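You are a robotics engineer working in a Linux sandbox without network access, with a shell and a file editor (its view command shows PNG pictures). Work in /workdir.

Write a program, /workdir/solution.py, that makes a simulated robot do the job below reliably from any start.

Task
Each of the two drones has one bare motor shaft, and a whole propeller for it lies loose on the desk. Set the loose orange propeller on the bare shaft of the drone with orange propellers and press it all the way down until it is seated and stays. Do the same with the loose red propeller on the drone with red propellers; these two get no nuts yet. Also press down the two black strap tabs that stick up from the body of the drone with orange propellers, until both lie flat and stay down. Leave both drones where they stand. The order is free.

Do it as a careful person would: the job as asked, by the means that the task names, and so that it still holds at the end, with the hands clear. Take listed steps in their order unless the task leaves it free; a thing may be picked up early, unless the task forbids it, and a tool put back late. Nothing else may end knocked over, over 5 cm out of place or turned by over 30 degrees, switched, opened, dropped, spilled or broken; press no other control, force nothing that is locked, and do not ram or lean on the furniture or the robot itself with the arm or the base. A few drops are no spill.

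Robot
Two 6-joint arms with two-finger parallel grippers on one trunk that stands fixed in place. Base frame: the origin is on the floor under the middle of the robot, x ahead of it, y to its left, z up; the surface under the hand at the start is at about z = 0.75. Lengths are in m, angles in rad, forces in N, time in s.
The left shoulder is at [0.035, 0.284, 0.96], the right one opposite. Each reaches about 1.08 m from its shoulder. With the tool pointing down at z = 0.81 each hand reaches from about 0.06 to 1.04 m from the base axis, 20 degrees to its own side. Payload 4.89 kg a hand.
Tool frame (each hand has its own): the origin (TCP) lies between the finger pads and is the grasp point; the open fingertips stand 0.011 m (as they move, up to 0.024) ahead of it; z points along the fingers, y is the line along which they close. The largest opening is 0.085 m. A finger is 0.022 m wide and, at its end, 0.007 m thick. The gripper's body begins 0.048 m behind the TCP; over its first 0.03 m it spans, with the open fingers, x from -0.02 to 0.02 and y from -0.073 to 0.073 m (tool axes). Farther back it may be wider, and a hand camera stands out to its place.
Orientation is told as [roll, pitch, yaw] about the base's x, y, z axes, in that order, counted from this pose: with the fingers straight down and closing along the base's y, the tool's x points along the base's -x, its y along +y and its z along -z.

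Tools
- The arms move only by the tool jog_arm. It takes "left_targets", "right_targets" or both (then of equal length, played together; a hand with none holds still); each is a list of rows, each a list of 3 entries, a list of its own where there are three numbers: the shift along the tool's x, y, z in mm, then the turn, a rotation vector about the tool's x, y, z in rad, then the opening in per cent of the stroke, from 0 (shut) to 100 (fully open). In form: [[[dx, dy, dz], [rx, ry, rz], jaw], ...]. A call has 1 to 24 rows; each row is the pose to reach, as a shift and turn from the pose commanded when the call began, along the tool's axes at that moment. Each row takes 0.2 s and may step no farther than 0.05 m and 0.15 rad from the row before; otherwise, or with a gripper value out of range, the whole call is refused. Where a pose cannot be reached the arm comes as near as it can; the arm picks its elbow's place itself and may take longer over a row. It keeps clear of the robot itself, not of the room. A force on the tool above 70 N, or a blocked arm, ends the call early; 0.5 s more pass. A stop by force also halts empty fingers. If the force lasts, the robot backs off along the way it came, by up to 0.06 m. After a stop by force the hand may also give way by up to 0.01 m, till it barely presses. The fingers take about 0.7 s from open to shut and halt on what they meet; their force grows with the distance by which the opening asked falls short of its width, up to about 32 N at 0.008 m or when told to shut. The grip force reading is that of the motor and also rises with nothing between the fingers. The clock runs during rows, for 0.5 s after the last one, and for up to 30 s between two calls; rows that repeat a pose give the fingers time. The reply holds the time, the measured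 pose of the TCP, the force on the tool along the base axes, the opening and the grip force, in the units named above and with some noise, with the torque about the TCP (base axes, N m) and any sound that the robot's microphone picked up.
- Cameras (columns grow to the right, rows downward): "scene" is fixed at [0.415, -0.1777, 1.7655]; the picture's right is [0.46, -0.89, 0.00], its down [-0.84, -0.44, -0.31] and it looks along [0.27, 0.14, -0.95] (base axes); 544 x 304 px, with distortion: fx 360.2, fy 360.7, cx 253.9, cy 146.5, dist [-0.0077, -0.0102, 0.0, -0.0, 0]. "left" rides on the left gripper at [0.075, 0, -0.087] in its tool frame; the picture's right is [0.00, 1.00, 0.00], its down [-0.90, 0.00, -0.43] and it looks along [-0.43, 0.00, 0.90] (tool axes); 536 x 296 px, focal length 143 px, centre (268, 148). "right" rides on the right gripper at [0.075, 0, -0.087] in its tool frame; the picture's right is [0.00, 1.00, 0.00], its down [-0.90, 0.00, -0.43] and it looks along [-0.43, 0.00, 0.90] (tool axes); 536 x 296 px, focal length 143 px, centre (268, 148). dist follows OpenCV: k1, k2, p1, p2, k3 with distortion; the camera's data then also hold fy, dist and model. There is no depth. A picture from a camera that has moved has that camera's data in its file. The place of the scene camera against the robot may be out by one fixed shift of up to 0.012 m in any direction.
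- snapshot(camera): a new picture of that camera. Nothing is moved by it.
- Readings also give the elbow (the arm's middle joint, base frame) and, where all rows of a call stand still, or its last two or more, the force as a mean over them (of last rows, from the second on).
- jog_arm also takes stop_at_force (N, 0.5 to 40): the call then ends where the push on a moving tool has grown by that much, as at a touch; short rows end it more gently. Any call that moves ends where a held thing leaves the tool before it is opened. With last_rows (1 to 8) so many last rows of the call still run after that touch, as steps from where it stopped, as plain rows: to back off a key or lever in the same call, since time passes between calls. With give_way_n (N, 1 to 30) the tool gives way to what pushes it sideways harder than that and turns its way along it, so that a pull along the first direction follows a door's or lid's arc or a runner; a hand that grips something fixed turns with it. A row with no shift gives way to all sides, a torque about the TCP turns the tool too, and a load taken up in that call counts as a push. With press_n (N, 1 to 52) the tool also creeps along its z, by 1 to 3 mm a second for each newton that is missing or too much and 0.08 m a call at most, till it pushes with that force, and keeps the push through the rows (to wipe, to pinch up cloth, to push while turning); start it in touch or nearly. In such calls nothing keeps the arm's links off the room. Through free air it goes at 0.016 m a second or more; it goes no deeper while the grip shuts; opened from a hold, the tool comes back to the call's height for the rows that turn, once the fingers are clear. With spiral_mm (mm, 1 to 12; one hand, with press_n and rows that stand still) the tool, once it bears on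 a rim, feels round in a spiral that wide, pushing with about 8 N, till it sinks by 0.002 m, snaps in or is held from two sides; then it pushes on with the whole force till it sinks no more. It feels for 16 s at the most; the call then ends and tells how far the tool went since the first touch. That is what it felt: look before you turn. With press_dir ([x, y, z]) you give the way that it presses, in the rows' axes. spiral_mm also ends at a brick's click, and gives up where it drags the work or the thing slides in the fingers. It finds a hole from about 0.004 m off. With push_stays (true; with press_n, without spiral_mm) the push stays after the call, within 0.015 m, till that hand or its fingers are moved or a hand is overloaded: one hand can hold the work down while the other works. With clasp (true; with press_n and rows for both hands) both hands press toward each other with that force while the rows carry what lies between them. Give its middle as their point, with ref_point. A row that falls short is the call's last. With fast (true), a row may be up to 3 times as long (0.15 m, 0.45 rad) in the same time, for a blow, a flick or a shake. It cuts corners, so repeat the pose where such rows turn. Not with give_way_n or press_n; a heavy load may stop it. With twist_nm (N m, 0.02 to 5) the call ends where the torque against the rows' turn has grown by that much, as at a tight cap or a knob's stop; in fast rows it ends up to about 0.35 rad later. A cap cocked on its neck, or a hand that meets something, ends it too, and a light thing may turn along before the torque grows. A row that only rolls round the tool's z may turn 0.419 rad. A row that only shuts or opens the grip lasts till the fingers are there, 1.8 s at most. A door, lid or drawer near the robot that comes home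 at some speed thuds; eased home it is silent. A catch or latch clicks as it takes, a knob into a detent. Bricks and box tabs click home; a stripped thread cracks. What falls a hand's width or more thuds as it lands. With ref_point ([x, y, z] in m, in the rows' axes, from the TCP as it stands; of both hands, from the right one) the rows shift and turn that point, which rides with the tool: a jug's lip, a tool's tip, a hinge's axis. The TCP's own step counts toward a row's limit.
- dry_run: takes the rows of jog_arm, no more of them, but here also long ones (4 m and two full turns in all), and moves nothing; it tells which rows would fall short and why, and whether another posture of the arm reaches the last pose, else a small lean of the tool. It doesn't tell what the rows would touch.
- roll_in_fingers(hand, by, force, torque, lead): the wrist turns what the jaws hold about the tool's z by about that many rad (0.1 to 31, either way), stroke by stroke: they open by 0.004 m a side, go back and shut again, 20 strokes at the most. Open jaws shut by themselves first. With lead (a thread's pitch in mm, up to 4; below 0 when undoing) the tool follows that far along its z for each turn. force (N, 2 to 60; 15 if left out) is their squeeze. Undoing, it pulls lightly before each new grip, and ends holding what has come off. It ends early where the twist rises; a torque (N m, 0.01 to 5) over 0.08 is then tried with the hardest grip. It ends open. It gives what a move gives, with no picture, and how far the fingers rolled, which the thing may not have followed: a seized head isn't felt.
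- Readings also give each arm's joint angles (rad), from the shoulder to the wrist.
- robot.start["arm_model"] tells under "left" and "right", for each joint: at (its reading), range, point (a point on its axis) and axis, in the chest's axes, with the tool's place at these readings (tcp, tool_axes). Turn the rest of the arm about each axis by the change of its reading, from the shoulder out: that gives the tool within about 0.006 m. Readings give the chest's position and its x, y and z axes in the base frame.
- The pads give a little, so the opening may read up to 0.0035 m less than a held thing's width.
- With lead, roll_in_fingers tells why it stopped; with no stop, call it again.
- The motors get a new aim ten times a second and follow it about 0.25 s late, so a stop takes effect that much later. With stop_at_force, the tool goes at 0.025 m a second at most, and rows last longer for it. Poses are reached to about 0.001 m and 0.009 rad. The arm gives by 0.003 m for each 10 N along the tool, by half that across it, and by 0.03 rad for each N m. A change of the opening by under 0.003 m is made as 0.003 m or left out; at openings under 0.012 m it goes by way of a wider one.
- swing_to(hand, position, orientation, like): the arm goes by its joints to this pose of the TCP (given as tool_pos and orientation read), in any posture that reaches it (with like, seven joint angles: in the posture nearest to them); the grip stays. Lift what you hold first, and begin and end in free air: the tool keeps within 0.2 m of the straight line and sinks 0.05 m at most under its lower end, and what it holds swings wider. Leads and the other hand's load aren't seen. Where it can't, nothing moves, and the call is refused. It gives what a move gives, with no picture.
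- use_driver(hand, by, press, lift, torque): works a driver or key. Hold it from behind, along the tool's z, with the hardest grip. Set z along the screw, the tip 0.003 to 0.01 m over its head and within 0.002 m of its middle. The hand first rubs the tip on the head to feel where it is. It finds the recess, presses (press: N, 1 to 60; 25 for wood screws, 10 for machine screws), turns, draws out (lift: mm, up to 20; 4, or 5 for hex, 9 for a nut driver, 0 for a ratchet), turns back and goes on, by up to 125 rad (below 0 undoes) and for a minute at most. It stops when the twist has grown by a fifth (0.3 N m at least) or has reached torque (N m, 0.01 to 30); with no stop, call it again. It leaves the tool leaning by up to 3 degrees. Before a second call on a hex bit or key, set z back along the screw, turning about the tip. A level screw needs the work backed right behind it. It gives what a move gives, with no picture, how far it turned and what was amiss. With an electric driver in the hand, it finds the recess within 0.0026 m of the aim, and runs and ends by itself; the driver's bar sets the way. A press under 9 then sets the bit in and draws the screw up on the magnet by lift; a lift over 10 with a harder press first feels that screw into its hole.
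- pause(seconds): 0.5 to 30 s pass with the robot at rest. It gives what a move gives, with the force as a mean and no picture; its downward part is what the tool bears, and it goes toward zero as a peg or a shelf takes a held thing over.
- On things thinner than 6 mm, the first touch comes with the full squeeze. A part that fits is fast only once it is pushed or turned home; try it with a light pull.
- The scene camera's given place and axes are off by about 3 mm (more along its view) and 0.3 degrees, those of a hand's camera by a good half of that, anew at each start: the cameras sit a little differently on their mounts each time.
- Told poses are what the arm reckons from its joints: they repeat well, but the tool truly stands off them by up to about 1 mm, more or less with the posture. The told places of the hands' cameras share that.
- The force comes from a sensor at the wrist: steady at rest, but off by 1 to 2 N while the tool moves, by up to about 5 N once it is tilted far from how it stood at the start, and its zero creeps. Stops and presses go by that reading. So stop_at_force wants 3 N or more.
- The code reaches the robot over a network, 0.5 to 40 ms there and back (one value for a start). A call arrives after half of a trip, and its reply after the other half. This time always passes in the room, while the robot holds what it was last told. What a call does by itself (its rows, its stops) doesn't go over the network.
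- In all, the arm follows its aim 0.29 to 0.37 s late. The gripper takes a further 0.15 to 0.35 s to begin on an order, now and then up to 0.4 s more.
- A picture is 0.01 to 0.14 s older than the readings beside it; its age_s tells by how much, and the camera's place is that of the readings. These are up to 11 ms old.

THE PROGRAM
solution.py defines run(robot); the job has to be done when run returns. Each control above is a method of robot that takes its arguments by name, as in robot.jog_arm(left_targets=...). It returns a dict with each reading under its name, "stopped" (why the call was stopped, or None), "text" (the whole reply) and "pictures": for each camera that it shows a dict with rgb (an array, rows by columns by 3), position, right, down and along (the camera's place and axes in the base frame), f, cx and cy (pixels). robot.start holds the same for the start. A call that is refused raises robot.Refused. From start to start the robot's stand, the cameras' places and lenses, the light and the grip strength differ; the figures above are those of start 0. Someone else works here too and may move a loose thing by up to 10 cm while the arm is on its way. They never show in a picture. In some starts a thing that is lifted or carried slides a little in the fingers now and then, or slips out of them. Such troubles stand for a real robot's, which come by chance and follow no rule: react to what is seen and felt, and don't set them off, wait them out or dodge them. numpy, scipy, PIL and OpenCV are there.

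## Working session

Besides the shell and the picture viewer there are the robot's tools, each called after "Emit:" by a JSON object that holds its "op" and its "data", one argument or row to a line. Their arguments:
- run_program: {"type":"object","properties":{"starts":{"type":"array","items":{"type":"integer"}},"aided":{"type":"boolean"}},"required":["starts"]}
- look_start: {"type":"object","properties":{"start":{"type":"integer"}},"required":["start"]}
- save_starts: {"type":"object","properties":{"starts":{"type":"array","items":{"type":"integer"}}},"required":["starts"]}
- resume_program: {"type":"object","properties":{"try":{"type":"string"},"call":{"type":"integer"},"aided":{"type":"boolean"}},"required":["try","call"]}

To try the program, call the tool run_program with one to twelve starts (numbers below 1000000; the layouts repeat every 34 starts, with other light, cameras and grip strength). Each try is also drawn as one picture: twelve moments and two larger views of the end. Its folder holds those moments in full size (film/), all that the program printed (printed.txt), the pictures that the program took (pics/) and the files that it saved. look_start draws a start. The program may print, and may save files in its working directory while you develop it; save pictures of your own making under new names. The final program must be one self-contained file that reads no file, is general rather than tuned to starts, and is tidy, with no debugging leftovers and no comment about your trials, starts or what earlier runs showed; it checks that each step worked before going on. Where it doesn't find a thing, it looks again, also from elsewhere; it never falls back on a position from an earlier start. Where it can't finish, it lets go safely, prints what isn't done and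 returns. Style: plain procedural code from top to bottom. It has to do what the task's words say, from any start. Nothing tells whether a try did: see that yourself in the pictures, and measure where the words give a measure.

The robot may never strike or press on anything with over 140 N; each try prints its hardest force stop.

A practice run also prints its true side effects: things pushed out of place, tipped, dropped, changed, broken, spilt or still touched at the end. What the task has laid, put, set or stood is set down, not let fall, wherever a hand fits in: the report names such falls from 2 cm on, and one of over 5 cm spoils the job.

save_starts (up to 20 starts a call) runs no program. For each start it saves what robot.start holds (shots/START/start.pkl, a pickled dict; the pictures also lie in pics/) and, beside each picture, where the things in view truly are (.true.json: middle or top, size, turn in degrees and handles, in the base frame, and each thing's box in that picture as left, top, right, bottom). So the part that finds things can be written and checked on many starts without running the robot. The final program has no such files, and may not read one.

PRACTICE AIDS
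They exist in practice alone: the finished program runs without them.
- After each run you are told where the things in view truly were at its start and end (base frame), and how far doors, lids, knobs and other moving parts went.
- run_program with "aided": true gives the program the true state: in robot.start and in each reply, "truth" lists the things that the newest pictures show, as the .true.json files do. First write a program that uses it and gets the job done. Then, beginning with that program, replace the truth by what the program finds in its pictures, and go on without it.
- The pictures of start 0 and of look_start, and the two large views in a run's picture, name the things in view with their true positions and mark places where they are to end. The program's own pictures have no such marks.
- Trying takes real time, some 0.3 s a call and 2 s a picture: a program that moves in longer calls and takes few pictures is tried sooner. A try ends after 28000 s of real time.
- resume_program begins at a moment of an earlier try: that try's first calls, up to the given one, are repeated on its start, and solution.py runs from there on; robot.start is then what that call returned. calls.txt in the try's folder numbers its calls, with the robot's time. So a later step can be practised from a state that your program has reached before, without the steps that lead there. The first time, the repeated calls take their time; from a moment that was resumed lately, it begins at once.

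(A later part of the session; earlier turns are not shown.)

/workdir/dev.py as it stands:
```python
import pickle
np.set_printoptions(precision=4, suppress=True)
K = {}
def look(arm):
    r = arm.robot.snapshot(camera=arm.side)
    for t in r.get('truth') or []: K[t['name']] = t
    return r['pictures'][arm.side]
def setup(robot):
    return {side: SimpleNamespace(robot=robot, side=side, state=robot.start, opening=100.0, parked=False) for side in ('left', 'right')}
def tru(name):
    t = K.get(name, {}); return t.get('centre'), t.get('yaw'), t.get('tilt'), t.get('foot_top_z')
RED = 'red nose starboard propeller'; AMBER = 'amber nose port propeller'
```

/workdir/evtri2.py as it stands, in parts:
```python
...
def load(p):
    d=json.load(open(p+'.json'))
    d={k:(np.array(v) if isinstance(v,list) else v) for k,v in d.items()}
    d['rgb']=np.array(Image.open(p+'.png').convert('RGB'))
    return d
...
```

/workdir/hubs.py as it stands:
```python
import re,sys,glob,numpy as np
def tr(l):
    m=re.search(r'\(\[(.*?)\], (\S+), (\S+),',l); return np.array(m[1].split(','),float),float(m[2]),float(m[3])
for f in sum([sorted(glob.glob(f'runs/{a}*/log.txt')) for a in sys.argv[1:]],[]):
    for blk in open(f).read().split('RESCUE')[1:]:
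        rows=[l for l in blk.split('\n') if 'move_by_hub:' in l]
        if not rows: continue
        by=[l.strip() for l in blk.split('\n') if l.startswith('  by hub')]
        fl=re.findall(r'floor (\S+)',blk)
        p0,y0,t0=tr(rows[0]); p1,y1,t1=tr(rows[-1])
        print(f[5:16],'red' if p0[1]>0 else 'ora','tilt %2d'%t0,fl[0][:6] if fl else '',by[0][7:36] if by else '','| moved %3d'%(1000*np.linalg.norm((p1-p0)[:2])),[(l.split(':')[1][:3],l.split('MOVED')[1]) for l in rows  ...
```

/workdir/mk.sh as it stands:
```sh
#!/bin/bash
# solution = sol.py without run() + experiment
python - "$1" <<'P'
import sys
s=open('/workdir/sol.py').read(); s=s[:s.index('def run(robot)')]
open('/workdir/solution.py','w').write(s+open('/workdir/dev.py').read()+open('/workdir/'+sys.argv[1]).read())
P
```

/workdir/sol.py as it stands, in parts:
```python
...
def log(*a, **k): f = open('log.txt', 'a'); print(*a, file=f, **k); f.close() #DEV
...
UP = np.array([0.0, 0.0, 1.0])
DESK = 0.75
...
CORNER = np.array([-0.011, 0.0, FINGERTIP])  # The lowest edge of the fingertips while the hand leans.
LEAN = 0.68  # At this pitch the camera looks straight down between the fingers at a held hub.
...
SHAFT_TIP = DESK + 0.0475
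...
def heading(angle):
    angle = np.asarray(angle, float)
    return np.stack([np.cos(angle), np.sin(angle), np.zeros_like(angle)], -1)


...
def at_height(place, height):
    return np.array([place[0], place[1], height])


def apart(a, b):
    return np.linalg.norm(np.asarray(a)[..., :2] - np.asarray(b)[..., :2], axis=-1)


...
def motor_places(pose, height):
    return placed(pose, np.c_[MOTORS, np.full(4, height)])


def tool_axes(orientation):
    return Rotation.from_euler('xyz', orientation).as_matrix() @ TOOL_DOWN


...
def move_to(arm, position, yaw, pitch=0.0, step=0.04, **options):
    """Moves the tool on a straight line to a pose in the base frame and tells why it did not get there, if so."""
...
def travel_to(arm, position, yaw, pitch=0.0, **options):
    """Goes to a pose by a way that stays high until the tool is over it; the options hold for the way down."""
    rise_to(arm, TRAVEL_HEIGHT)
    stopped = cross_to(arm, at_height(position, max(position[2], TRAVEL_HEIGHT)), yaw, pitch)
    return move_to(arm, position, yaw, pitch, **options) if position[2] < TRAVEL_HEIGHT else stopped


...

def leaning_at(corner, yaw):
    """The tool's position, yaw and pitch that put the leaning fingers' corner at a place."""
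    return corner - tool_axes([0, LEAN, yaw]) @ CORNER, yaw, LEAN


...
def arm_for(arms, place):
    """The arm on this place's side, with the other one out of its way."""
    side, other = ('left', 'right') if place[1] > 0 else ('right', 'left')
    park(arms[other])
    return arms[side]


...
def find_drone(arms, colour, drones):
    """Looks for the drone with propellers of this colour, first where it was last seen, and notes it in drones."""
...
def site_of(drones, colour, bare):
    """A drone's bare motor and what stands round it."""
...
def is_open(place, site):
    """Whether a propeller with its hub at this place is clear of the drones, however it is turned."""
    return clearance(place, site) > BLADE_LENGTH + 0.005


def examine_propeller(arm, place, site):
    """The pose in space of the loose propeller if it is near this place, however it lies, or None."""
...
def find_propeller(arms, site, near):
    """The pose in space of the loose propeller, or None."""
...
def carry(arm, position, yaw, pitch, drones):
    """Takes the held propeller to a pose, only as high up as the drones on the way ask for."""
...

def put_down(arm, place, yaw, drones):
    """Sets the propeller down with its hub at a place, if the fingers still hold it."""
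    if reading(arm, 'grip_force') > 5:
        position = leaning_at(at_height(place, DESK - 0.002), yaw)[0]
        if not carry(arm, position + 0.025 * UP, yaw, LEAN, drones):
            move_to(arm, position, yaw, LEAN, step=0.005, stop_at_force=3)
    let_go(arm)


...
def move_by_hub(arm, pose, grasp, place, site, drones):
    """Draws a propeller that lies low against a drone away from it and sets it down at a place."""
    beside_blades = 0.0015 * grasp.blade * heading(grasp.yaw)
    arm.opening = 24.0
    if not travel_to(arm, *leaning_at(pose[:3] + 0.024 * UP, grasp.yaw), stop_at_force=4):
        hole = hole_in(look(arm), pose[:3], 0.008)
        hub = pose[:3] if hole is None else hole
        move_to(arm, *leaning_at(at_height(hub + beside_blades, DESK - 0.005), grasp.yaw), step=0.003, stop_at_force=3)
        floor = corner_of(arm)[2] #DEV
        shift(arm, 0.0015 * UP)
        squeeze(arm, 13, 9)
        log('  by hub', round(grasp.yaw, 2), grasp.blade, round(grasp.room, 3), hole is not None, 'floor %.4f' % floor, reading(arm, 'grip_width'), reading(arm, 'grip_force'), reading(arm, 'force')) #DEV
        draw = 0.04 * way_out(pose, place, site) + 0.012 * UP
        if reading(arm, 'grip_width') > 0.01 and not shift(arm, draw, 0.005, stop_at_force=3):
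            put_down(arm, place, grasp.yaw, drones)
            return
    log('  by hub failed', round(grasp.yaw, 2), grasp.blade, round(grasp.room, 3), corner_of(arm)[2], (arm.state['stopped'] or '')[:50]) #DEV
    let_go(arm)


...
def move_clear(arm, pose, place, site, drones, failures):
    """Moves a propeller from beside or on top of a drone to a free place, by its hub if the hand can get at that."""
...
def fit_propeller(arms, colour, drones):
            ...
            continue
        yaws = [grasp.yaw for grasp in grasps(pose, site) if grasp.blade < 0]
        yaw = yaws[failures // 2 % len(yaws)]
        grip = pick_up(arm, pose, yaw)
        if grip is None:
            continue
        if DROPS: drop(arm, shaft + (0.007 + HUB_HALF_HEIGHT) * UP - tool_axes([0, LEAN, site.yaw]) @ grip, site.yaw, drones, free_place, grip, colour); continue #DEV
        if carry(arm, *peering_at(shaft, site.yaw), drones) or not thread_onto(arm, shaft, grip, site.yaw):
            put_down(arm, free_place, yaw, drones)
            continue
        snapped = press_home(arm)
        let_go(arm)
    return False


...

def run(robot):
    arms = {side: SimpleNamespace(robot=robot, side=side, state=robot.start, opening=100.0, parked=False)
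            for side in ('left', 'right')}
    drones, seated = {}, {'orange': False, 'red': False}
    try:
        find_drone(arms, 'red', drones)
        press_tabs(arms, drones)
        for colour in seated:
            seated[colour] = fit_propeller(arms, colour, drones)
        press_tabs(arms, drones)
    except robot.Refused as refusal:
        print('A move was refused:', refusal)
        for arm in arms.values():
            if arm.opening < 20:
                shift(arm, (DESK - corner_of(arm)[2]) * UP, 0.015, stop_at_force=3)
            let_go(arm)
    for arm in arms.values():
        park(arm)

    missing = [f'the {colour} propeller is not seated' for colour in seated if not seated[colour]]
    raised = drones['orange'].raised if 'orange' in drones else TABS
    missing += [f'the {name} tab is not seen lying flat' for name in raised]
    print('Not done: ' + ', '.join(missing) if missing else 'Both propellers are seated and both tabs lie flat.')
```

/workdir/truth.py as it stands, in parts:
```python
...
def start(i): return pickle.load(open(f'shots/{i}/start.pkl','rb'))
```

```bash
cd /workdir && ls shots | head -3; python - <<'E'
import pickle,glob
d=pickle.load(open(sorted(glob.glob('/workdir/shots/*/start.pkl'))[0],'rb'))
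for side in ('left','right'):
    m=d['arm_model'][side]
    js=m['joints'] if isinstance(m,dict) and 'joints' in m else m
    print(side,[(j['at'],j['range']) for j in js] if isinstance(js,list) else js)
E
python hubs.py 064 065 | cut -c1-170; grep -n "" runs/069_start2/calls.txt | sed -n '1,12p'
```

```text
0
1
10
left {'at': [0.18012, 0.12584, 0.0, 1.62036, 1.74585, 1.57115, 0.17977], 'range': [[-2.96706, 2.96706], [-1.65806, 1.95477], [0.0, 0.0], [0.03491, 2.86234], [-1.15192, 4.76475], [-2.96706, 2.96706], [-3.05433, 3.05433]], 'point': [[0.06, 0.42, 0.0], [0.0353, 0.2842, 0.0], [0.0353, 0.2842, 0.0], [0.1112, 0.4036, 0.4216], [0.491, 0.3344, 0.3532], [0.4682, 0.2095, 0.3532], [0.5665, 0.1916, 0.2532]], 'axis': [[0.0, 0.0, -1.0], [0.1791, 0.9838, 0.0], [0.0, 0.0, 0.0], [0.1791, 0.9838, 0.0], [-0.1791, -0.9838, 0.0], [0.9838, -0.1791, -0.0004], [0.0003, -0.0005, 1.0]], 'slides': [False, False, False, False, False, False, False], 'tcp': [0.5665, 0.1917, 0.1111], 'tool_axes': [[-1.0, 0.0004, 0.0003], [0.0004, 1.0, 0.0005], [-0.0003, 0.0005, -1.0]]}
right {'at': [-0.30177, 0.19426, 0.0, 1.53886, 1.73311, 1.57027, -0.3002], 'range': [[-2.96706, 2.96706], [-1.65806, 1.95477], [0.0, 0.0], [0.03491, 2.86234], [-1.15192, 4.76475], [-2.96706, 2.96706], [-3.05433, 3.05433]], 'point': [[0.06, -0.42, 0.0], [0.101, -0.2882, 0.0], [0.101, -0.2882, 0.0], [0.1404, -0.4377, 0.417], [0.5098, -0.5527, 0.3536], [0.5475, -0.4314, 0.3536], [0.643, -0.461, 0.2536]], 'axis': [[0.0, 0.0, 1.0], [0.2972, 0.9548, 0.0], [0.0, 0.0, 0.0], [0.2972, 0.9548, 0.0], [-0.2972, -0.9548, 0.0], [-0.9548, 0.2972, 0.0], [0.0002, 0.0006, -1.0]], 'slides': [False, False, False, False, False, False, False], 'tcp': [0.643, -0.461, 0.1116], 'tool_axes': [[-1.0, 0.0016, -0.0002], [0.0016, 1.0, 0.0006], [0.0002, 0.0006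, -1.0]]}
064_start1/ ora tilt 13 0.7546 2.17 1 0.005 0.0183 17.4 [-0. | moved  47 [('734', ' 16')]
064_start1/ ora tilt  9 0.7534 -0.93 -1 0.023 0.0136 18.3 [- | moved 243 []
064_start1/ red tilt 11 0.7545 -2.54 1 0.004 0.0133 17.3 [ 1 | moved 192 [('734', ' 4'), ('738', ' 2')]
064_start1/ red tilt  0 0.7549 -2.3 1 0.003 0.0136 18.4 [ 1. | moved 205 []
064_start2/ ora tilt  0 0.7548 2.16 -1 0.018 0.0137 19.6 [ 1 | moved 160 []
064_start2/ ora tilt  0 0.7547 2.14 1 0.003 0.0137 21.6 [ 0. | moved 209 []
064_start2/ red tilt  8 0.7549 1.74 1 0.008 0.0137 18.4 [0.4 | moved 212 [('738', ' 4')]
064_start2/ red tilt  0 0.7548 -2.32 1 0.008 0.0137 20.6 [-0 | moved 217 []
064_start2/ red tilt  0 0.7500 0.97 -1 0.028 0.0137 17.5 [-0 | moved  25 []
064_start2/ red tilt  0 0.7501 1.0 -1 0.026 0.0137 17.2 [-0. | moved   0 []
064_start2/ red tilt  0 0.7501 2.02 1 0.038 0.0137 15.1 [0.9 | moved   3 []
064_start2/ red tilt  0 0.7499 -0.08 1 0.005 0.0137 15.0 [-0 | moved   5 []
064_start2/ red tilt  0 0.7498 0.66 -1 0.032 0.0137 14.4 [-0 | moved  23 []
064_start2/ red tilt  0 0.7496 0.69 -1 0.025 0.0137 14.8 [-0 | moved   2 []
064_start2/ red tilt  4 0.7500 1.71 1 0.033 0.0133 15.8 [0.3 | moved   5 []
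064_start2/ red tilt  5 0.7497 -2.41 1 0.02 0.0137 17.8 [0.1 | moved   6 []
064_start2/ red tilt  0 0.7500 -0.65 1 0.008 0.0137 18.3 [0. | moved   9 []
064_start2/ red tilt 17 0.7502 0.37 -1 0.024 0.0083 0.0 [-0. | moved  16 []
064_start2/ red tilt  0 0.7498 0.52 -1 0.028 0.0137 15.1 [-0 | moved   5 []
064_start2/ red tilt  0 0.7500 1.67 1 0.035 0.0137 21.2 [-0. | moved  11 []
064_start2/ red tilt  6 0.7503 -2.4 1 0.016 0.0137 18.4 [ 0. | moved   8 []
064_start2/ red tilt  0 0.7501 -1.6 -1 0.015 0.0137 16.1 [ 0 | moved  13 [('738', ' 3')]
064_start2/ red tilt 17 0.7500 -1.56 -1 0.008 0.0133 15.8 [  | moved   1 []
064_start2/ red tilt  5 0.7499 -2.45 1 0.018 0.0137 14.7 [ 0 | moved   6 []
064_start52 ora tilt  1 0.7548 2.34 1 0.005 0.0137 17.7 [-2. | moved 189 []
064_start52 ora tilt 28 0.7649 failed 2.3 1 0.002 0.76492831 | moved   0 []
064_start52 ora tilt  1 0.7549 1.88 -1 0.009 0.0137 20.3 [-2 | moved 166 []
064_start52 red tilt 15 0.7548 -2.49 1 0.01 0.0079 20.3 [-0. | moved  11 [('734', ' 7')]
064_start52 red tilt  9 0.7548 -2.36 1 0.008 0.0127 18.1 [-1 | moved 187 []
064_start52 red tilt 16 0.7741 failed -1.66 -1 0.003 0.77411 | moved   1 [('734', ' 4')]
064_start52 red tilt  0 0.7690 failed -1.66 -1 0.005 0.76901 | moved   0 []
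064_start52 red tilt  0 0.7688 failed -1.67 -1 0.006 0.76881 | moved   0 []
064_start52 red tilt  0 0.7685 failed -1.86 -1 0.005 0.76859 | moved   0 []
064_start52 red tilt  0 0.7681 failed 2.35 -1 0.006 0.768158 | moved   0 []
064_start52 red tilt  0 0.7546 -1.84 -1 0.006 0.0132 17.6 [  | moved 173 [('734', ' 5'), ('738', ' 5')]
064_start52 red tilt 11 0.7548 -2.56 1 0.005 0.0137 17.5 [-1 | moved 191 [('734', ' 5')]
065_start1/ ora tilt 10 0.7547 2.13 1 0.006 0.0136 18.5 [ 0. | moved  26 [('737', ' 9'), ('741', ' 2')]
065_start1/ ora tilt  1 0.7547 1.93 1 0.025 0.0136 18.4 [ 0. | moved 208 []
065_start1/ red tilt 11 0.7545 -2.36 1 0.003 0.0136 17.7 [ 1 | moved 198 [('737', ' 9')]
065_start1/ red tilt  9 0.7545 -2.58 1 0.007 0.0127 17.1 [ 3 | moved  14 [('737', ' 4'), ('741', ' 2')]
065_start1/ red tilt  0 0.7547 2.58 -1 0.007 0.0136 17.9 [ 3 | moved 190 [('741', ' 5')]
065_start1/ red tilt  9 0.7546 -2.42 1 0.005 0.0136 18.6 [ 1 | moved 205 []
065_start1/ red tilt  7 0.7545 -2.43 1 0.003 0.0127 16.5 [ 1 | moved  12 [('737', ' 3')]
065_start1/ red tilt  0 0.7544 2.69 -1 0.008 0.0136 17.4 [ 3 | moved 198 []
065_start2/ ora tilt 32 0.7603 failed 2.25 1 0.004 0.7603021 | moved   2 [('737', ' 2')]
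065_start2/ ora tilt 29 0.7584 2.28 1 0.008 0.0169 24.9 [ 1. | moved 226 [('737', ' 13')]
065_start2/ ora tilt 25 0.7569 2.4 1 0.004 0.0079 1.6 [ 0.   | moved  10 [('737', ' 4'), ('737', ' 2')]
065_start2/ ora tilt 10 0.7547 2.23 1 0.005 0.0119 18.7 [ 1. | moved   8 [('737', ' 10'), ('737', ' 2')]
065_start2/ ora tilt  0 0.7545 2.32 1 0.016 0.0137 15.1 [ 1. | moved 190 []
065_start2/ red tilt 10 0.7549 -2.55 1 0.009 0.013 16.7 [-0. | moved   8 []
065_start2/ red tilt 11 0.7547 -2.51 1 0.005 0.0079 0.5 [-0. | moved   8 [('737', ' 4'), ('737', ' 3')]
065_start52 ora tilt 30 0.7665 failed 2.26 1 0.003 0.7665892 | moved   0 []
065_start52 ora tilt 29 0.7657 failed 2.27 1 0.005 0.7657281 | moved   1 []
065_start52 ora tilt 29 0.7657 failed 2.27 1 0.003 0.7657346 | moved   1 []
065_start52 red tilt 12 0.7548 -2.54 1 0.002 0.0137 18.7 [-0 | moved 190 [('737', ' 9'), ('741', ' 2')]
065_start52 red tilt  8 0.7529 -1.87 -1 0.006 0.0137 19.0 [- | moved 162 []
065_start52 red tilt  5 0.7548 1.91 1 0.003 0.0132 19.4 [-1. | moved 199 []
1:1 2.2 s jog_arm
2:2 4.5 s jog_arm
3:3 4.5 s snapshot
4:4 6.6 s jog_arm
5:5 6.7 s snapshot
6:6 8.6 s jog_arm
7:7 8.7 s snapshot
8:8 12.1 s jog_arm
9:9 15.5 s jog_arm
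10:10 15.6 s snapshot
11:11 19.3 s jog_arm
12:12 22.5 s jog_arm
```

```bash
cd /workdir && cat > states.py <<'E'
import glob,json,numpy as np,sys,re
for run in sum([sorted(glob.glob(f'runs/{a}*')) for a in sys.argv[1:]],[]):
    ns=[]
    for f in sorted(glob.glob(f'{run}/pics/*.json'),key=lambda f:int(f.split('/')[-1].split('_')[0])):
        d=json.load(open(f))
        if 'along' in d and abs(np.arccos(-d['along'][2])-0.36)<0.02 and d['position'][2]>1.0: ns.append(int(f.split('/')[-1].split('_')[0]))
    ds=[re.sub(r', \[[\d., ]*\]\)','',l.strip().split(') ',1)[1]) for l in open(run+'/log.txt') if l.startswith('DROP')]
    print(run,len(ns),len(ds))
    for n,d in zip(ns,ds): print('   ',n,d)
E
python states.py 064 065 068 069
```

```text
runs/064_start1 119 8
    4 orange ([0.682, -0.145, 0.785], -104.0, 29
    6 orange ([0.673, -0.142, 0.767], -99.0, 13
    8 orange ([0.692, -0.159, 0.785], -93.0, 29
    12 orange ([0.692, -0.159, 0.784], -93.0, 28
    16 red ([0.692, 0.233, 0.763], -54.0, 11
    19 red ([0.703, 0.223, 0.763], -23.0, 14
    43 red ([0.705, 0.229, 0.769], -52.0, 27
    45 red ([0.692, 0.215, 0.759], -47.0, 0
runs/064_start2 212 8
    3 orange ([0.729, -0.189, 0.782], -100.0, 26
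    6 orange ([0.729, -0.188, 0.782], -90.0, 33
    8 orange ([0.73, -0.191, 0.759], -101.0, 0
    12 orange ([0.744, -0.214, 0.786], -89.0, 31
    16 red ([0.738, 0.154, 0.759], -38.0, 0
    19 red ([0.737, 0.154, 0.759], -45.0, 0
    42 red ([0.745, 0.149, 0.762], -51.0, 24
    45 red ([0.791, 0.204, 0.764], -24.0, 15
runs/064_start52 131 8
    3 orange ([0.733, -0.196, 0.785], -92.0, 30
    6 orange ([0.716, -0.212, 0.759], -82.0, 1
    8 orange ([0.712, -0.212, 0.759], -90.0, 1
    12 orange ([0.738, -0.179, 0.778], -92.0, 28
    16 red ([0.737, 0.18, 0.759], -55.0, 15
    18 red ([0.752, 0.186, 0.764], -53.0, 10
    41 red ([0.74, 0.191, 0.76], -66.0, 16
    44 red ([0.745, 0.187, 0.762], -59.0, 11
runs/065_start1 103 8
    4 orange ([0.683, -0.146, 0.786], -96.0, 30
    6 orange ([0.672, -0.143, 0.767], -104.0, 10
    8 orange ([0.675, -0.131, 0.772], 148.0, 30
    12 orange ([0.68, -0.13, 0.773], 147.0, 30
    16 red ([0.694, 0.231, 0.764], -48.0, 11
    19 red ([0.691, 0.216, 0.759], -58.0, 9
    44 red ([0.691, 0.216, 0.758], -52.0, 9
    46 red ([0.691, 0.21, 0.759], -52.0, 7
runs/065_start2 216 6
    3 orange ([0.728, -0.188, 0.782], -95.0, 32
    6 orange ([0.743, -0.201, 0.782], -86.0, 33
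    8 orange ([0.741, -0.189, 0.776], -87.0, 25
    12 orange ([0.759, -0.218, 0.784], -90.0, 26
    16 red ([0.743, 0.159, 0.758], -50.0, 9
    18 red ([0.744, 0.173, 0.758], -59.0, 10
runs/065_start52 126 8
    3 orange ([0.727, -0.201, 0.785], -103.0, 30
    6 orange ([0.737, -0.182, 0.78], -94.0, 30
    8 orange ([0.748, -0.188, 0.785], -78.0, 37
    12 orange ([0.736, -0.179, 0.778], -93.0, 28
    16 red ([0.742, 0.188, 0.763], -57.0, 12
    18 red ([0.728, 0.209, 0.76], -78.0, 8
    42 red ([0.744, 0.195, 0.76], -70.0, 18
    45 red ([0.749, 0.186, 0.759], 74.0, 0
runs/068_start2 600 8
    3 orange ([0.721, -0.186, 0.766], -101.0, 11
    6 orange ([0.741, -0.167, 0.77], 31.0, 32
    8 orange ([0.752, -0.161, 0.769], 23.0, 29
    12 orange ([0.75, -0.176, 0.776], 25.0, 29
    16 red ([0.754, 0.163, 0.765], -59.0, 33
    19 red ([0.746, 0.183, 0.759], 71.0, 0
    42 red ([0.735, 0.177, 0.769], -180.0, 26
    45 red ([0.738, 0.186, 0.763], -59.0, 13
runs/068_start3 183 8
    3 orange ([0.681, -0.198, 0.786], -97.0, 30
    6 orange ([0.688, -0.18, 0.785], -93.0, 37
    8 orange ([0.676, -0.182, 0.777], -90.0, 26
    12 orange ([0.666, -0.236, 0.762], 44.0, 17
    16 red ([0.69, 0.164, 0.759], -52.0, 11
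    19 red ([0.696, 0.197, 0.764], 60.0, 16
    43 red ([0.687, 0.182, 0.771], -176.0, 28
    45 red ([0.691, 0.192, 0.761], -57.0, 7
runs/068_start52 146 8
    3 orange ([0.732, -0.197, 0.786], -104.0, 30
    6 orange ([0.719, -0.217, 0.771], -96.0, 40
    8 orange ([0.67, -0.219, 0.756], -111.0, 5
    12 orange ([0.74, -0.184, 0.78], -99.0, 24
    16 red ([0.738, 0.179, 0.759], -58.0, 16
    18 red ([0.757, 0.186, 0.775], 57.0, 33
    42 red ([0.728, 0.211, 0.758], -175.0, 7
    44 red ([0.738, 0.17, 0.759], -54.0, 12
runs/069_start1 221 6
    4 orange ([0.67, -0.143, 0.761], -128.0, 10
    6 orange ([0.676, -0.091, 0.768], 144.0, 29
    8 red ([0.689, 0.235, 0.759], -55.0, 0
    12 red ([0.693, 0.229, 0.761], -46.0, 7
    16 red ([0.707, 0.225, 0.77], -53.0, 29
    19 red ([0.695, 0.216, 0.759], -48.0, 11
runs/069_start2 443 6
    3 orange ([0.723, -0.187, 0.766], -98.0, 12
    6 orange ([0.741, -0.196, 0.766], -85.0, 12
    8 orange ([0.722, -0.171, 0.763], -101.0, 171
    12 orange ([0.715, -0.179, 0.759], -105.0, 180
    16 red ([0.722, 0.159, 0.76], -39.0, 6
    19 red ([0.68, 0.162, 0.763], 91.0, 16
runs/069_start52 162 8
    3 orange ([0.726, -0.195, 0.783], -103.0, 26
    6 orange ([0.737, -0.205, 0.759], -88.0, 0
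    8 orange ([0.73, -0.21, 0.759], -88.0, 0
    12 orange ([0.766, -0.177, 0.787], -90.0, 33
    16 red ([0.737, 0.179, 0.76], -53.0, 17
    18 red ([0.746, 0.18, 0.764], -46.0, 11
    41 red ([0.731, 0.182, 0.759], -52.0, 0
    44 red ([0.732, 0.175, 0.759], -51.0, 0
```

```bash
cd /workdir && python - <<'E'
import json
print(json.load(open('runs/069_start2/pics/003_right.json')))
E
sed -i "s/and d\['position'\]\[2\]>1.0/and d['position'][2]>1.0 and d['down'][2]>0/" states.py; python states.py 064 065 068 069 > st.txt; grep runs st.txt; head -20 st.txt
```

```text
{'position': [0.7792, -0.2005, 1.1005], 'right': [-0.0012, 1.0, -0.0002], 'down': [0.938, 0.0013, 0.3465], 'along': [0.3465, 0.0003, -0.938], 'f': 142.9, 'cx': 268.0, 'cy': 148.0, 'age_s': 0.029}
runs/064_start1 111 8
runs/064_start2 204 8
runs/064_start52 123 8
runs/065_start1 95 8
runs/065_start2 210 6
runs/065_start52 118 8
runs/068_start2 592 8
runs/068_start3 175 8
runs/068_start52 138 8
runs/069_start1 215 6
runs/069_start2 437 6
runs/069_start52 154 8
runs/064_start1 111 8
    4 orange ([0.682, -0.145, 0.785], -104.0, 29
    6 orange ([0.673, -0.142, 0.767], -99.0, 13
    8 orange ([0.692, -0.159, 0.785], -93.0, 29
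    12 orange ([0.692, -0.159, 0.784], -93.0, 28
    16 red ([0.692, 0.233, 0.763], -54.0, 11
    19 red ([0.703, 0.223, 0.763], -23.0, 14
    45 red ([0.705, 0.229, 0.769], -52.0, 27
    48 red ([0.692, 0.215, 0.759], -47.0, 0
runs/064_start2 204 8
    3 orange ([0.729, -0.189, 0.782], -100.0, 26
    6 orange ([0.729, -0.188, 0.782], -90.0, 33
    8 orange ([0.73, -0.191, 0.759], -101.0, 0
    12 orange ([0.744, -0.214, 0.786], -89.0, 31
    16 red ([0.738, 0.154, 0.759], -38.0, 0
    19 red ([0.737, 0.154, 0.759], -45.0, 0
    45 red ([0.745, 0.149, 0.762], -51.0, 24
    47 red ([0.791, 0.204, 0.764], -24.0, 15
runs/064_start52 123 8
    3 orange ([0.733, -0.196, 0.785], -92.0, 30
```

```bash
cd /workdir && sed -i "s/d\['down'\]\[2\]>0/d['down'][2]<0/" states.py; python states.py 064 065 068 069 > st.txt; cat st.txt | awk '/runs/{printf "\n%s %s %s:", $1,$2,$3; next}{printf " %s(%s %s,%s z%s t%s)", $1,substr($2,1,1),substr($3,3,5),$4,substr($5,1,5),$NF}'
```

```text
runs/064_start1 8 8: 43(o 0.682,-0.145, z0.785 t29) 113(o 0.673,-0.142, z0.767 t13) 210(o 0.692,-0.159, z0.785 t29) 273(o 0.692,-0.159, z0.784 t28) 361(r 0.692,0.233, z0.763 t11) 429(r 0.703,0.223, z0.763 t14) 571(r 0.705,0.229, z0.769 t27) 623(r 0.692,0.215, z0.759 t0)
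runs/064_start2 8 8: 42(o 0.729,-0.189, z0.782 t26) 110(o 0.729,-0.188, z0.782 t33) 240(o 0.73,,-0.191, z0.759 t0) 309(o 0.744,-0.214, z0.786 t31) 388(r 0.738,0.154, z0.759 t0) 469(r 0.737,0.154, z0.759 t0) 530(r 0.745,0.149, z0.762 t24) 584(r 0.791,0.204, z0.764 t15)
runs/064_start52 8 8: 41(o 0.733,-0.196, z0.785 t30) 109(o 0.716,-0.212, z0.759 t1) 166(o 0.712,-0.212, z0.759 t1) 236(o 0.738,-0.179, z0.778 t28) 404(r 0.737,0.18, z0.759 t15) 494(r 0.752,0.186, z0.764 t10) 548(r 0.74,,0.191, z0.76] t16) 749(r 0.745,0.187, z0.762 t11)
runs/065_start1 8 8: 44(o 0.683,-0.146, z0.786 t30) 115(o 0.672,-0.143, z0.767 t10) 215(o 0.675,-0.131, z0.772 t30) 280(o 0.68,,-0.13, z0.773 t30) 368(r 0.694,0.231, z0.764 t11) 447(r 0.691,0.216, z0.759 t9) 542(r 0.691,0.216, z0.758 t9) 605(r 0.691,0.21, z0.759 t7)
runs/065_start2 6 6: 43(o 0.728,-0.188, z0.782 t32) 153(o 0.743,-0.201, z0.782 t33) 210(o 0.741,-0.189, z0.776 t25) 397(o 0.759,-0.218, z0.784 t26) 477(r 0.743,0.159, z0.758 t9) 548(r 0.744,0.173, z0.758 t10)
runs/065_start52 8 8: 42(o 0.727,-0.201, z0.785 t30) 112(o 0.737,-0.182, z0.78] t30) 259(o 0.748,-0.188, z0.785 t37) 314(o 0.736,-0.179, z0.778 t28) 395(r 0.742,0.188, z0.763 t12) 473(r 0.728,0.209, z0.76] t8) 538(r 0.744,0.195, z0.76] t18) 591(r 0.749,0.186, z0.759 t0)
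runs/068_start2 8 8: 42(o 0.721,-0.186, z0.766 t11) 108(o 0.741,-0.167, z0.77] t32) 178(o 0.752,-0.161, z0.769 t29) 240(o 0.75,,-0.176, z0.776 t29) 519(r 0.754,0.163, z0.765 t33) 577(r 0.746,0.183, z0.759 t0) 633(r 0.735,0.177, z0.769 t26) 714(r 0.738,0.186, z0.763 t13)
runs/068_start3 8 8: 43(o 0.681,-0.198, z0.786 t30) 118(o 0.688,-0.18, z0.785 t37) 181(o 0.676,-0.182, z0.777 t26) 335(o 0.666,-0.236, z0.762 t17) 711(r 0.69,,0.164, z0.759 t11) 767(r 0.696,0.197, z0.764 t16) 822(r 0.687,0.182, z0.771 t28) 903(r 0.691,0.192, z0.761 t7)
runs/068_start52 8 8: 42(o 0.732,-0.197, z0.786 t30) 117(o 0.719,-0.217, z0.771 t40) 265(o 0.67,,-0.219, z0.756 t5) 349(o 0.74,,-0.184, z0.78] t24) 451(r 0.738,0.179, z0.759 t16) 559(r 0.757,0.186, z0.775 t33) 617(r 0.728,0.211, z0.758 t7) 750(r 0.738,0.17, z0.759 t12)
runs/069_start1 6 6: 43(o 0.67,,-0.143, z0.761 t10) 725(o 0.676,-0.091, z0.768 t29) 855(r 0.689,0.235, z0.759 t0) 913(r 0.693,0.229, z0.761 t7) 971(r 0.707,0.225, z0.77] t29) 1026(r 0.695,0.216, z0.759 t11)
runs/069_start2 6 6: 42(o 0.723,-0.187, z0.766 t12) 411(o 0.741,-0.196, z0.766 t12) 529(o 0.722,-0.171, z0.763 t171) 588(o 0.715,-0.179, z0.759 t180) 748(r 0.722,0.159, z0.76] t6) 1091(r 0.68,,0.162, z0.763 t16)
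runs/069_start52 8 8: 41(o 0.726,-0.195, z0.783 t26) 549(o 0.737,-0.205, z0.759 t0) 608(o 0.73,,-0.21, z0.759 t0) 667(o 0.766,-0.177, z0.787 t33) 771(r 0.737,0.179, z0.76] t17) 853(r 0.746,0.18, z0.764 t11) 909(r 0.731,0.182, z0.759 t0) 967(r 0.732,0.175, z0.759 t0)
```

```bash
cd /workdir && python - <<'E'
s=open('sol.py').read()
s=s.replace('''def leaning_at(corner, yaw):
    """The tool's position, yaw and pitch that put the leaning fingers' corner at a place."""
    return corner - tool_axes([0, LEAN, yaw]) @ CORNER, yaw, LEAN''','''def leaning_at(corner, yaw, lean=LEAN):
    """The tool's position, yaw and pitch that put the leaning fingers' corner at a place."""
    return corner - tool_axes([0, lean, yaw]) @ CORNER, yaw, lean''')
s=s.replace('''def put_down(arm, place, yaw, drones):''','''def put_down(arm, place, yaw, lean, drones):''')
s=s.replace('''        position = leaning_at(at_height(place, DESK - 0.002), yaw)[0]
        if not carry(arm, position + 0.025 * UP, yaw, LEAN, drones):
            move_to(arm, position, yaw, LEAN, step=0.005, stop_at_force=3)''','''        position = leaning_at(at_height(place, DESK - 0.002), yaw, lean)[0]
        if not carry(arm, position + 0.025 * UP, yaw, lean, drones):
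            move_to(arm, position, yaw, lean, step=0.005, stop_at_force=3)''')
s=s.replace("put_down(arm, free_place, yaw, drones)","put_down(arm, free_place, yaw, LEAN, drones)")
s=s.replace("put_down(arm, place, grasp.yaw, drones)","put_down(arm, place, grasp.yaw, lean, drones)")
s=s.replace('''        move_to(arm, *leaning_at(at_height(hub + beside_blades, DESK - 0.005), grasp.yaw), step=0.003, stop_at_force=3)
''','''        move_to(arm, *leaning_at(hub + beside_blades + 0.02 * UP, grasp.yaw, lean))
        move_to(arm, *leaning_at(at_height(hub + beside_blades, DESK - 0.005), grasp.yaw, lean), step=0.003,
                stop_at_force=3)
''')
s=s.replace('''    arm.opening = 24.0
    if not travel_to(arm, *leaning_at(pose[:3] + 0.024''','''    lean = LEAN if grasp.blade < 0 else np.pi / 2 - LEAN
    arm.opening = 24.0
    if not travel_to(arm, *leaning_at(pose[:3] + 0.024''')
open('sol.py','w').write(s)
e=open('e206.py').read()
e=e[:e.index('def run(robot)')]+'''def run(robot):
    arms = setup(robot); drones = {}
    side = 'left' if robot.start['left_orientation'][1] > 0.5 else 'right'
    colour = 'red' if side == 'left' else 'orange'
    p = np.array(robot.start[side + '_tool_pos'])
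    arms['left' if side == 'right' else 'right'].parked = True
    for c, q in (('orange', [p[0] + 0.08, -0.1]), ('red', [p[0] + 0.07, 0.13])):
        pass
    find_drone(arms, colour, drones); find_drone(arms, 'red' if colour == 'orange' else 'orange', drones)
    motors = motor_places(drones[colour].pose, SHAFT_TIP); bare = np.argmin(apart(motors, p))
    for failures in range(TRIES):
        site = site_of(drones, colour, bare)
        pose = examine_propeller(arm_for(arms, site.motor), site.motor + 0.02 * heading(site.outward), site) if failures == 0 else find_propeller(arms, site, site.motor + 0.16 * heading(site.outward))
        log('  propeller', colour, None if pose is None else np.round(pose, 3))
        if pose is None: continue
        if is_open(pose, site): break
        strategy(arm_for(arms, site.motor), pose, site.motor + 0.16 * heading(site.outward), site, drones, failures)
        find_drone(arms, colour, drones)
    print(open('log.txt').read())
TRIES = 2
def strategy(*a): move_clear(*a)
'''
open('e207.py','w').write(e)
E
./mk.sh e207.py
```

```text
(no output)
```

Emit:
{"op": "resume_program", "data": {
  "try": "069_start2",
  "call": 42,
  "aided": true
}}

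```text
start 2: the program ran to its end; ended at 127 s after 46 calls; force stops 0; side effects: none; picture: runs/070_start2/film.png
truly, at the start (base frame, m): amber drone nose port motor middle [0.745, -0.205, 0.776], turned to -0.0 degrees (shut 0.0, open 360.0); red drone nose starboard motor middle [0.765, 0.209, 0.776], turned to 0.0 degrees (shut 0.0, open 360.0); amber drone nose strap tab middle [0.839, -0.075, 0.808], turned to 70.0 degrees (shut 0.0, open 70.0); amber drone tail strap tab middle [0.864, -0.201, 0.817], turned to 70.0 degrees (shut 0.0, open 70.0); amber nose port propeller middle [0.75, -0.396, 0.757], turned -90.0 degrees; red drone nose strap tab middle [0.827, 0.147, 0.796], turned to -0.0 degrees (shut 0.0, open 70.0); red drone nose battery strap middle [0.822, 0.122, 0.79], slid to -0.0 (shut -0.003, open 0.003); red nose port propeller middle [0.74, 0.019, 0.786], turned -89.0 degrees; amber drone nose battery strap middle [0.831, -0.13, 0.797], slid to -0.0 (shut -0.003, open 0.003); red drone nose port motor middle [0.736, 0.031, 0.775], turned to 0.3 degrees (shut 0.0, open 360.0); red-propeller drone middle [0.817, 0.109, 0.777], turned -99.0 degrees; amber-propeller drone middle [0.825, -0.126, 0.777], turned -99.0 degrees; red drone tail battery strap middle [0.861, 0.09, 0.792], slid to -0.0 (shut -0.003, open 0.003); amber tail port propeller middle [0.868, -0.221, 0.788], turned -90.0 degrees; red drone tail strap tab middle [0.857, 0.065, 0.797], turned to -0.0 degrees (shut 0.0, open 70.0); red nose starboard propeller middle [0.763, 0.371, 0.754], turned -90.0 degrees
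truly, at the end (base frame, m): amber drone nose port motor middle [0.746, -0.207, 0.774], turned to 0.1 degrees (shut 0.0, open 360.0); red drone nose starboard motor middle [0.765, 0.209, 0.776], turned to 0.0 degrees (shut 0.0, open 360.0); amber drone nose strap tab middle [0.835, -0.074, 0.809], turned to 70.0 degrees (shut 0.0, open 70.0); amber drone tail strap tab middle [0.864, -0.199, 0.819], turned to 70.0 degrees (shut 0.0, open 70.0); amber nose port propeller middle [0.713, -0.38, 0.757], turned -98.0 degrees; padded pouch middle [0.92, -0.377, 0.77]; amber tail port propeller middle [0.869, -0.219, 0.79], turned -88.0 degrees; amber drone tail port motor middle [0.879, -0.226, 0.778], turned to -0.0 degrees (shut 0.0, open 360.0); amber drone tail battery strap middle [0.872, -0.144, 0.8], slid to -0.0 (shut -0.003, open 0.003); speaker volume knob middle [1.0, -0.404, 0.777], turned to 130.0 degrees (shut 0.0, open 270.0); amber drone nose battery strap middle [0.829, -0.129, 0.798], slid to -0.0 (shut -0.003, open 0.003); drone video goggles middle [0.793, -0.592, 0.801], turned -20.0 degrees; amber drone power socket middle [0.919, -0.146, 0.809], turned to 32.0 degrees (shut -15.0, open 45.0); main speaker middle [1.064, -0.358, 0.837], turned -93.0 degrees; amber drone power wires middle [0.909, -0.137, 0.79], turned to -0.0 degrees (shut -10.0, open 10.0); amber-propeller drone middle [0.824, -0.125, 0.777], turned -97.0 degrees
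truly, parts that move: amber drone nose port motor turns from 0 (shut) to 360 (open) degrees: -0 at the start, -0 to 0.1 on the way, 0.1 at the end; red drone nose starboard motor turns from 0 (shut) to 360 (open) degrees: 0 at the start, 0 to 0 on the way, 0 at the end; amber drone nose strap tab turns from 0 (shut) to 70 (open) degrees: 70 at the start, 70 to 70 on the way, 70 at the end; amber drone tail strap tab turns from 0 (shut) to 70 (open) degrees: 70 at the start, 70 to 70 on the way, 70 at the end; red drone nose strap tab turns from 0 (shut) to 70 (open) degrees: -0 at the start, -0 to -0 on the way, -0 at the end; red drone nose battery strap slides from -3 (shut) to 3 (open) mm: -0 at the start, -0 to -0 on the way, -0 at the end; amber drone nose battery strap slides from -3 (shut) to 3 (open) mm: -0 at the start, -0 to -0 on the way, -0 at the end; red drone nose port motor turns from 0 (shut) to 360 (open) degrees: 0.3 at the start, 0.3 to 0.3 on the way, 0.3 at the end
  drone [ 0.8235 -0.1271 -0.1708] [-0.    0.97  0.96  0.89]
  tab nose -20.77314
  tab tail 3.6492462
  drone [ 0.8171  0.109  -0.1708] [0.84 0.16 0.87 0.96]
  tab nose 15.451363
  tab tail 50.727943
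  tilted [ 0.724 -0.171  0.761] 22 0.79 3
  propeller orange [ 0.724 -0.171  0.761 -0.381 -0.031  0.34 ]
RESCUE
     move_by_hub:748 z 0.900 w 0.0205  ([0.723, -0.187, 0.766], -98.0, 12, [0.751, 0.782]) 
     move_by_hub:748 z 0.810 w 0.0205  ([0.723, -0.187, 0.766], -98.0, 12, [0.751, 0.782]) 
  hole [ 725.6 -173.1  761.2] [ 1.5 -1.6] 0.35 0.89
     move_by_hub:751 z 0.805 w 0.0205  ([0.723, -0.187, 0.766], -98.0, 12, [0.751, 0.782]) 
     move_by_hub:752 z 0.780 w 0.0205 STOP ([0.725, -0.189, 0.764], -98.0, 9, [0.751, 0.778]) MOVED 2
     move_by_hub:755 z 0.783 w 0.0205  ([0.725, -0.189, 0.764], -98.0, 9, [0.751, 0.778]) 
     move_by_hub:756 z 0.783 w 0.0133  ([0.724, -0.19, 0.764], -99.0, 9, [0.751, 0.777]) 
  by hub 2.17 1 0.008 True floor 0.7567 0.0133 16.8 [ 1.4 -3.1  1.1]
     move_by_hub:759 z 0.794 w 0.0133  ([0.686, -0.203, 0.776], -99.0, 9, [0.763, 0.789]) 
     move_by_hub:760 z 0.836 w 0.0133  ([0.686, -0.203, 0.817], -99.0, 9, [0.804, 0.83]) 
     move_by_hub:760 z 0.836 w 0.0133  ([0.713, -0.38, 0.817], -99.0, 9, [0.804, 0.83]) 
     move_by_hub:760 z 0.797 w 0.0133  ([0.713, -0.38, 0.778], -99.0, 9, [0.765, 0.792]) 
     move_by_hub:760 z 0.779 w 0.0130 STOP ([0.714, -0.381, 0.757], -99.0, 0, [0.753, 0.762]) 
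     move_by_hub:760 z 0.779 w 0.0209  ([0.713, -0.38, 0.757], -98.0, 0, [0.753, 0.761]) 
  drone [ 0.8225 -0.1269 -0.1445] [0.08 0.78 0.97 0.65]
  tab nose -26.412056
  tab tail -4.166252
  propeller orange [ 0.714 -0.366  0.756  0.     0.     0.356]
```

```bash
cd /workdir && python - <<'E'
e=open('e207.py').read()
e=e.replace("print(open('log.txt').read())","print(''.join(l[:125].rstrip()+'\\n' for l in open('log.txt') if any(k in l for k in ('MOVED','by hub','  blade [','propeller','STOP'))))")
open('e207.py','w').write(e)
E
./mk.sh e207.py
```

```text
(no output)
```

Emit:
{"op": "resume_program", "data": {
  "try": "064_start1",
  "call": 113,
  "aided": true
}}

```text
start 1: the program ran to its end; ended at 253 s after 49 calls; force stops 0; side effects: none; picture: runs/071_start1/film.png
truly, at the start (base frame, m): amber drone nose port motor middle [0.695, -0.155, 0.776], turned to -0.0 degrees (shut 0.0, open 360.0); red drone nose starboard motor middle [0.715, 0.259, 0.776], turned to 0.0 degrees (shut 0.0, open 360.0); amber drone nose strap tab middle [0.789, -0.025, 0.808], turned to 70.0 degrees (shut 0.0, open 70.0); amber drone tail strap tab middle [0.814, -0.151, 0.817], turned to 70.0 degrees (shut 0.0, open 70.0); amber nose port propeller middle [0.7, -0.346, 0.757], turned -90.0 degrees; red nose port propeller middle [0.69, 0.069, 0.786], turned -89.0 degrees; red drone nose port motor middle [0.686, 0.081, 0.775], turned to 0.3 degrees (shut 0.0, open 360.0); red drone nose strap tab middle [0.777, 0.197, 0.796], turned to -0.0 degrees (shut 0.0, open 70.0); red drone nose battery strap middle [0.772, 0.172, 0.79], slid to -0.0 (shut -0.003, open 0.003); red-propeller drone middle [0.767, 0.159, 0.777], turned -99.0 degrees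; amber nose starboard propeller middle [0.727, 0.038, 0.788], turned -90.0 degrees; amber drone nose starboard motor middle [0.723, 0.026, 0.776], turned to -0.1 degrees (shut 0.0, open 360.0); amber tail port propeller middle [0.818, -0.171, 0.788], turned -90.0 degrees; amber drone nose battery strap middle [0.781, -0.08, 0.797], slid to -0.0 (shut -0.003, open 0.003); red drone tail strap tab middle [0.807, 0.115, 0.797], turned to -0.0 degrees (shut 0.0, open 70.0); red drone tail battery strap middle [0.812, 0.14, 0.792], slid to -0.0 (shut -0.003, open 0.003)
truly, at the end (base frame, m): amber drone nose port motor middle [0.708, -0.167, 0.776], turned to 7.6 degrees (shut 0.0, open 360.0); red drone nose starboard motor middle [0.715, 0.259, 0.775], turned to 0.0 degrees (shut 0.0, open 360.0); amber drone nose strap tab middle [0.786, -0.026, 0.808], turned to 70.0 degrees (shut 0.0, open 70.0); amber drone tail strap tab middle [0.826, -0.148, 0.817], turned to 70.0 degrees (shut 0.0, open 70.0); amber nose port propeller middle [0.699, -0.346, 0.757], turned -93.0 degrees; padded pouch middle [0.87, -0.327, 0.77]; amber tail port propeller middle [0.832, -0.168, 0.788], turned -83.0 degrees; amber drone tail port motor middle [0.842, -0.174, 0.776], turned to -0.0 degrees (shut 0.0, open 360.0); speaker volume knob middle [0.95, -0.354, 0.777], turned to 130.0 degrees (shut 0.0, open 270.0); main speaker middle [1.014, -0.308, 0.837], turned -93.0 degrees; drone video goggles middle [0.743, -0.542, 0.801], turned -20.0 degrees; amber drone tail battery strap middle [0.828, -0.093, 0.797], slid to -0.0 (shut -0.003, open 0.003); red nose starboard propeller middle [0.713, 0.421, 0.754], turned -90.0 degrees; amber drone nose battery strap middle [0.784, -0.082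, 0.797], slid to -0.0 (shut -0.003, open 0.003); amber drone power socket middle [0.876, -0.09, 0.805], turned to 32.0 degrees (shut -15.0, open 45.0); amber drone power wires middle [0.864, -0.083, 0.787], turned to -0.0 degrees (shut -10.0, open 10.0)
truly, parts that move: amber drone nose port motor turns from 0 (shut) to 360 (open) degrees: -0 at the start, -0 to 7.6 on the way, 7.6 at the end; red drone nose starboard motor turns from 0 (shut) to 360 (open) degrees: 0 at the start, 0 to 0 on the way, 0 at the end; amber drone nose strap tab turns from 0 (shut) to 70 (open) degrees: 70 at the start, 70 to 70 on the way, 70 at the end; amber drone tail strap tab turns from 0 (shut) to 70 (open) degrees: 70 at the start, 70 to 70 on the way, 70 at the end; red drone nose port motor turns from 0 (shut) to 360 (open) degrees: 0.3 at the start, 0.3 to 0.3 on the way, 0.3 at the end; red drone nose strap tab turns from 0 (shut) to 70 (open) degrees: -0 at the start, -0 to -0 on the way, -0 at the end; red drone nose battery strap slides from -3 (shut) to 3 (open) mm: -0 at the start, -0 to -0 on the way, -0 at the end; amber drone nose starboard motor turns from 0 (shut) to 360 (open) degrees: -0.1 at the start, -0.1 to -0.1 on the way, -0.1 at the end
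  propeller orange [ 0.684 -0.135  0.764 -0.268 -0.01   0.388]
     move_by_hub:752 z 0.782 w 0.0201 STOP ([0.683, -0.151, 0.766], -96.0, 12, [0.751, 0.781])
  by hub 2.22 1 0.008 True floor 0.7587 0.0133 18.0 [ 1.9 -1.9  0.2]
     move_by_hub:760 z 0.781 w 0.0124 STOP ([0.699, -0.346, 0.76], -93.0, 0, [0.755, 0.764])
  propeller orange [ 0.699 -0.331  0.756  0.     0.     0.438]
```

Emit:
{"op": "resume_program", "data": {
  "try": "069_start1",
  "call": 43,
  "aided": true
}}

```text
start 1: the program ran to its end; ended at 154 s after 58 calls; force stops 0; side effects: none; picture: runs/072_start1/film.png
truly, at the start (base frame, m): amber drone nose port motor middle [0.695, -0.155, 0.776], turned to -0.0 degrees (shut 0.0, open 360.0); red drone nose starboard motor middle [0.715, 0.259, 0.776], turned to 0.0 degrees (shut 0.0, open 360.0); amber drone nose strap tab middle [0.789, -0.025, 0.808], turned to 70.0 degrees (shut 0.0, open 70.0); amber drone tail strap tab middle [0.814, -0.151, 0.817], turned to 70.0 degrees (shut 0.0, open 70.0); amber nose port propeller middle [0.7, -0.346, 0.757], turned -90.0 degrees; red nose port propeller middle [0.69, 0.069, 0.786], turned -89.0 degrees; red drone nose port motor middle [0.686, 0.081, 0.775], turned to 0.3 degrees (shut 0.0, open 360.0); red drone nose strap tab middle [0.777, 0.197, 0.796], turned to -0.0 degrees (shut 0.0, open 70.0); red drone nose battery strap middle [0.772, 0.172, 0.79], slid to -0.0 (shut -0.003, open 0.003); red-propeller drone middle [0.767, 0.159, 0.777], turned -99.0 degrees; amber nose starboard propeller middle [0.727, 0.038, 0.788], turned -90.0 degrees; amber drone nose starboard motor middle [0.723, 0.026, 0.776], turned to -0.1 degrees (shut 0.0, open 360.0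); amber tail port propeller middle [0.818, -0.171, 0.788], turned -90.0 degrees; amber drone nose battery strap middle [0.781, -0.08, 0.797], slid to -0.0 (shut -0.003, open 0.003); red drone tail strap tab middle [0.807, 0.115, 0.797], turned to -0.0 degrees (shut 0.0, open 70.0); red drone tail battery strap middle [0.812, 0.14, 0.792], slid to -0.0 (shut -0.003, open 0.003)
truly, at the end (base frame, m): amber drone nose port motor middle [0.702, -0.161, 0.776], turned to 0.9 degrees (shut 0.0, open 360.0); red drone nose starboard motor middle [0.717, 0.259, 0.776], turned to 0.0 degrees (shut 0.0, open 360.0); amber drone nose strap tab middle [0.799, -0.033, 0.808], turned to 70.0 degrees (shut 0.0, open 70.0); amber drone tail strap tab middle [0.821, -0.159, 0.817], turned to 70.0 degrees (shut 0.0, open 70.0); amber drone power socket middle [0.879, -0.109, 0.805], turned to 32.0 degrees (shut -15.0, open 45.0); amber drone tail battery strap middle [0.831, -0.105, 0.797], slid to 0.0 (shut -0.003, open 0.003); amber drone nose battery strap middle [0.789, -0.087, 0.797], slid to 0.0 (shut -0.003, open 0.003); amber drone power wires middle [0.868, -0.1, 0.787], turned to -0.0 degrees (shut -10.0, open 10.0); propeller nut middle [0.867, -0.006, 0.795], turned -91.0 degrees; amber tail starboard propeller middle [0.867, -0.021, 0.788], turned -91.0 degrees; amber tail port propeller middle [0.825, -0.18, 0.788], turned -91.0 degrees; amber-propeller drone middle [0.784, -0.083, 0.777], turned -100.0 degrees; amber drone tail starboard motor middle [0.867, -0.006, 0.776], turned to -0.0 degrees (shut 0.0, open 360.0); amber drone tail port motor middle [0.834, -0.187, 0.776], turned to -0.0 degrees (shut 0.0, open 360.0); desk pad middle [0.775, -0.047, 0.751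], turned -89.0 degrees; propeller nut middle [0.817, 0.058, 0.793], turned -91.0 degrees
truly, parts that move: amber drone nose port motor turns from 0 (shut) to 360 (open) degrees: -0 at the start, -0 to 0.9 on the way, 0.9 at the end; red drone nose starboard motor turns from 0 (shut) to 360 (open) degrees: 0 at the start, 0 to 0 on the way, 0 at the end; amber drone nose strap tab turns from 0 (shut) to 70 (open) degrees: 70 at the start, 70 to 70 on the way, 70 at the end; amber drone tail strap tab turns from 0 (shut) to 70 (open) degrees: 70 at the start, 70 to 70 on the way, 70 at the end; red drone nose port motor turns from 0 (shut) to 360 (open) degrees: 0.3 at the start, 0.3 to 4.7 on the way, 4.7 at the end; red drone nose strap tab turns from 0 (shut) to 70 (open) degrees: -0 at the start, -0 to -0 on the way, -0 at the end; red drone nose battery strap slides from -3 (shut) to 3 (open) mm: -0 at the start, -0 to -0 on the way, -0 at the end; amber drone nose starboard motor turns from 0 (shut) to 360 (open) degrees: -0.1 at the start, -0.1 to 7 on the way, 7 at the end
  propeller orange [ 0.725  0.024  0.775  0.046 -0.084 -0.358]
     move_by_blade:776 z 0.799 w 0.0273 STOP ([0.67, -0.143, 0.761], -128.0, 11, [0.744, 0.779])
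  blade [ 0.688 -0.006  0.77 ] taken 0.799 0.0136 [-0.5 -0.3  0.5] 17.6
     move_by_blade:786 z 0.803 w 0.0139 STOP ([0.67, -0.143, 0.761], -128.0, 10, [0.744, 0.778]) MOVED 8
  DRONE MOVED [ 0.006 -0.006  0.   ]
  propeller orange [ 0.729  0.018  0.783  0.296 -0.02  -0.286]
  blade [ 0.694 -0.014  0.773] taken 0.7808 0.0127 [-0.1 -0.3  0.5] 18.7
     move_by_blade:786 z 0.782 w 0.0127 STOP ([0.668, -0.143, 0.761], -130.0, 8, [0.746, 0.775]) MOVED 2
  DRONE MOVED [ 0.003 -0.003  0.004]
```

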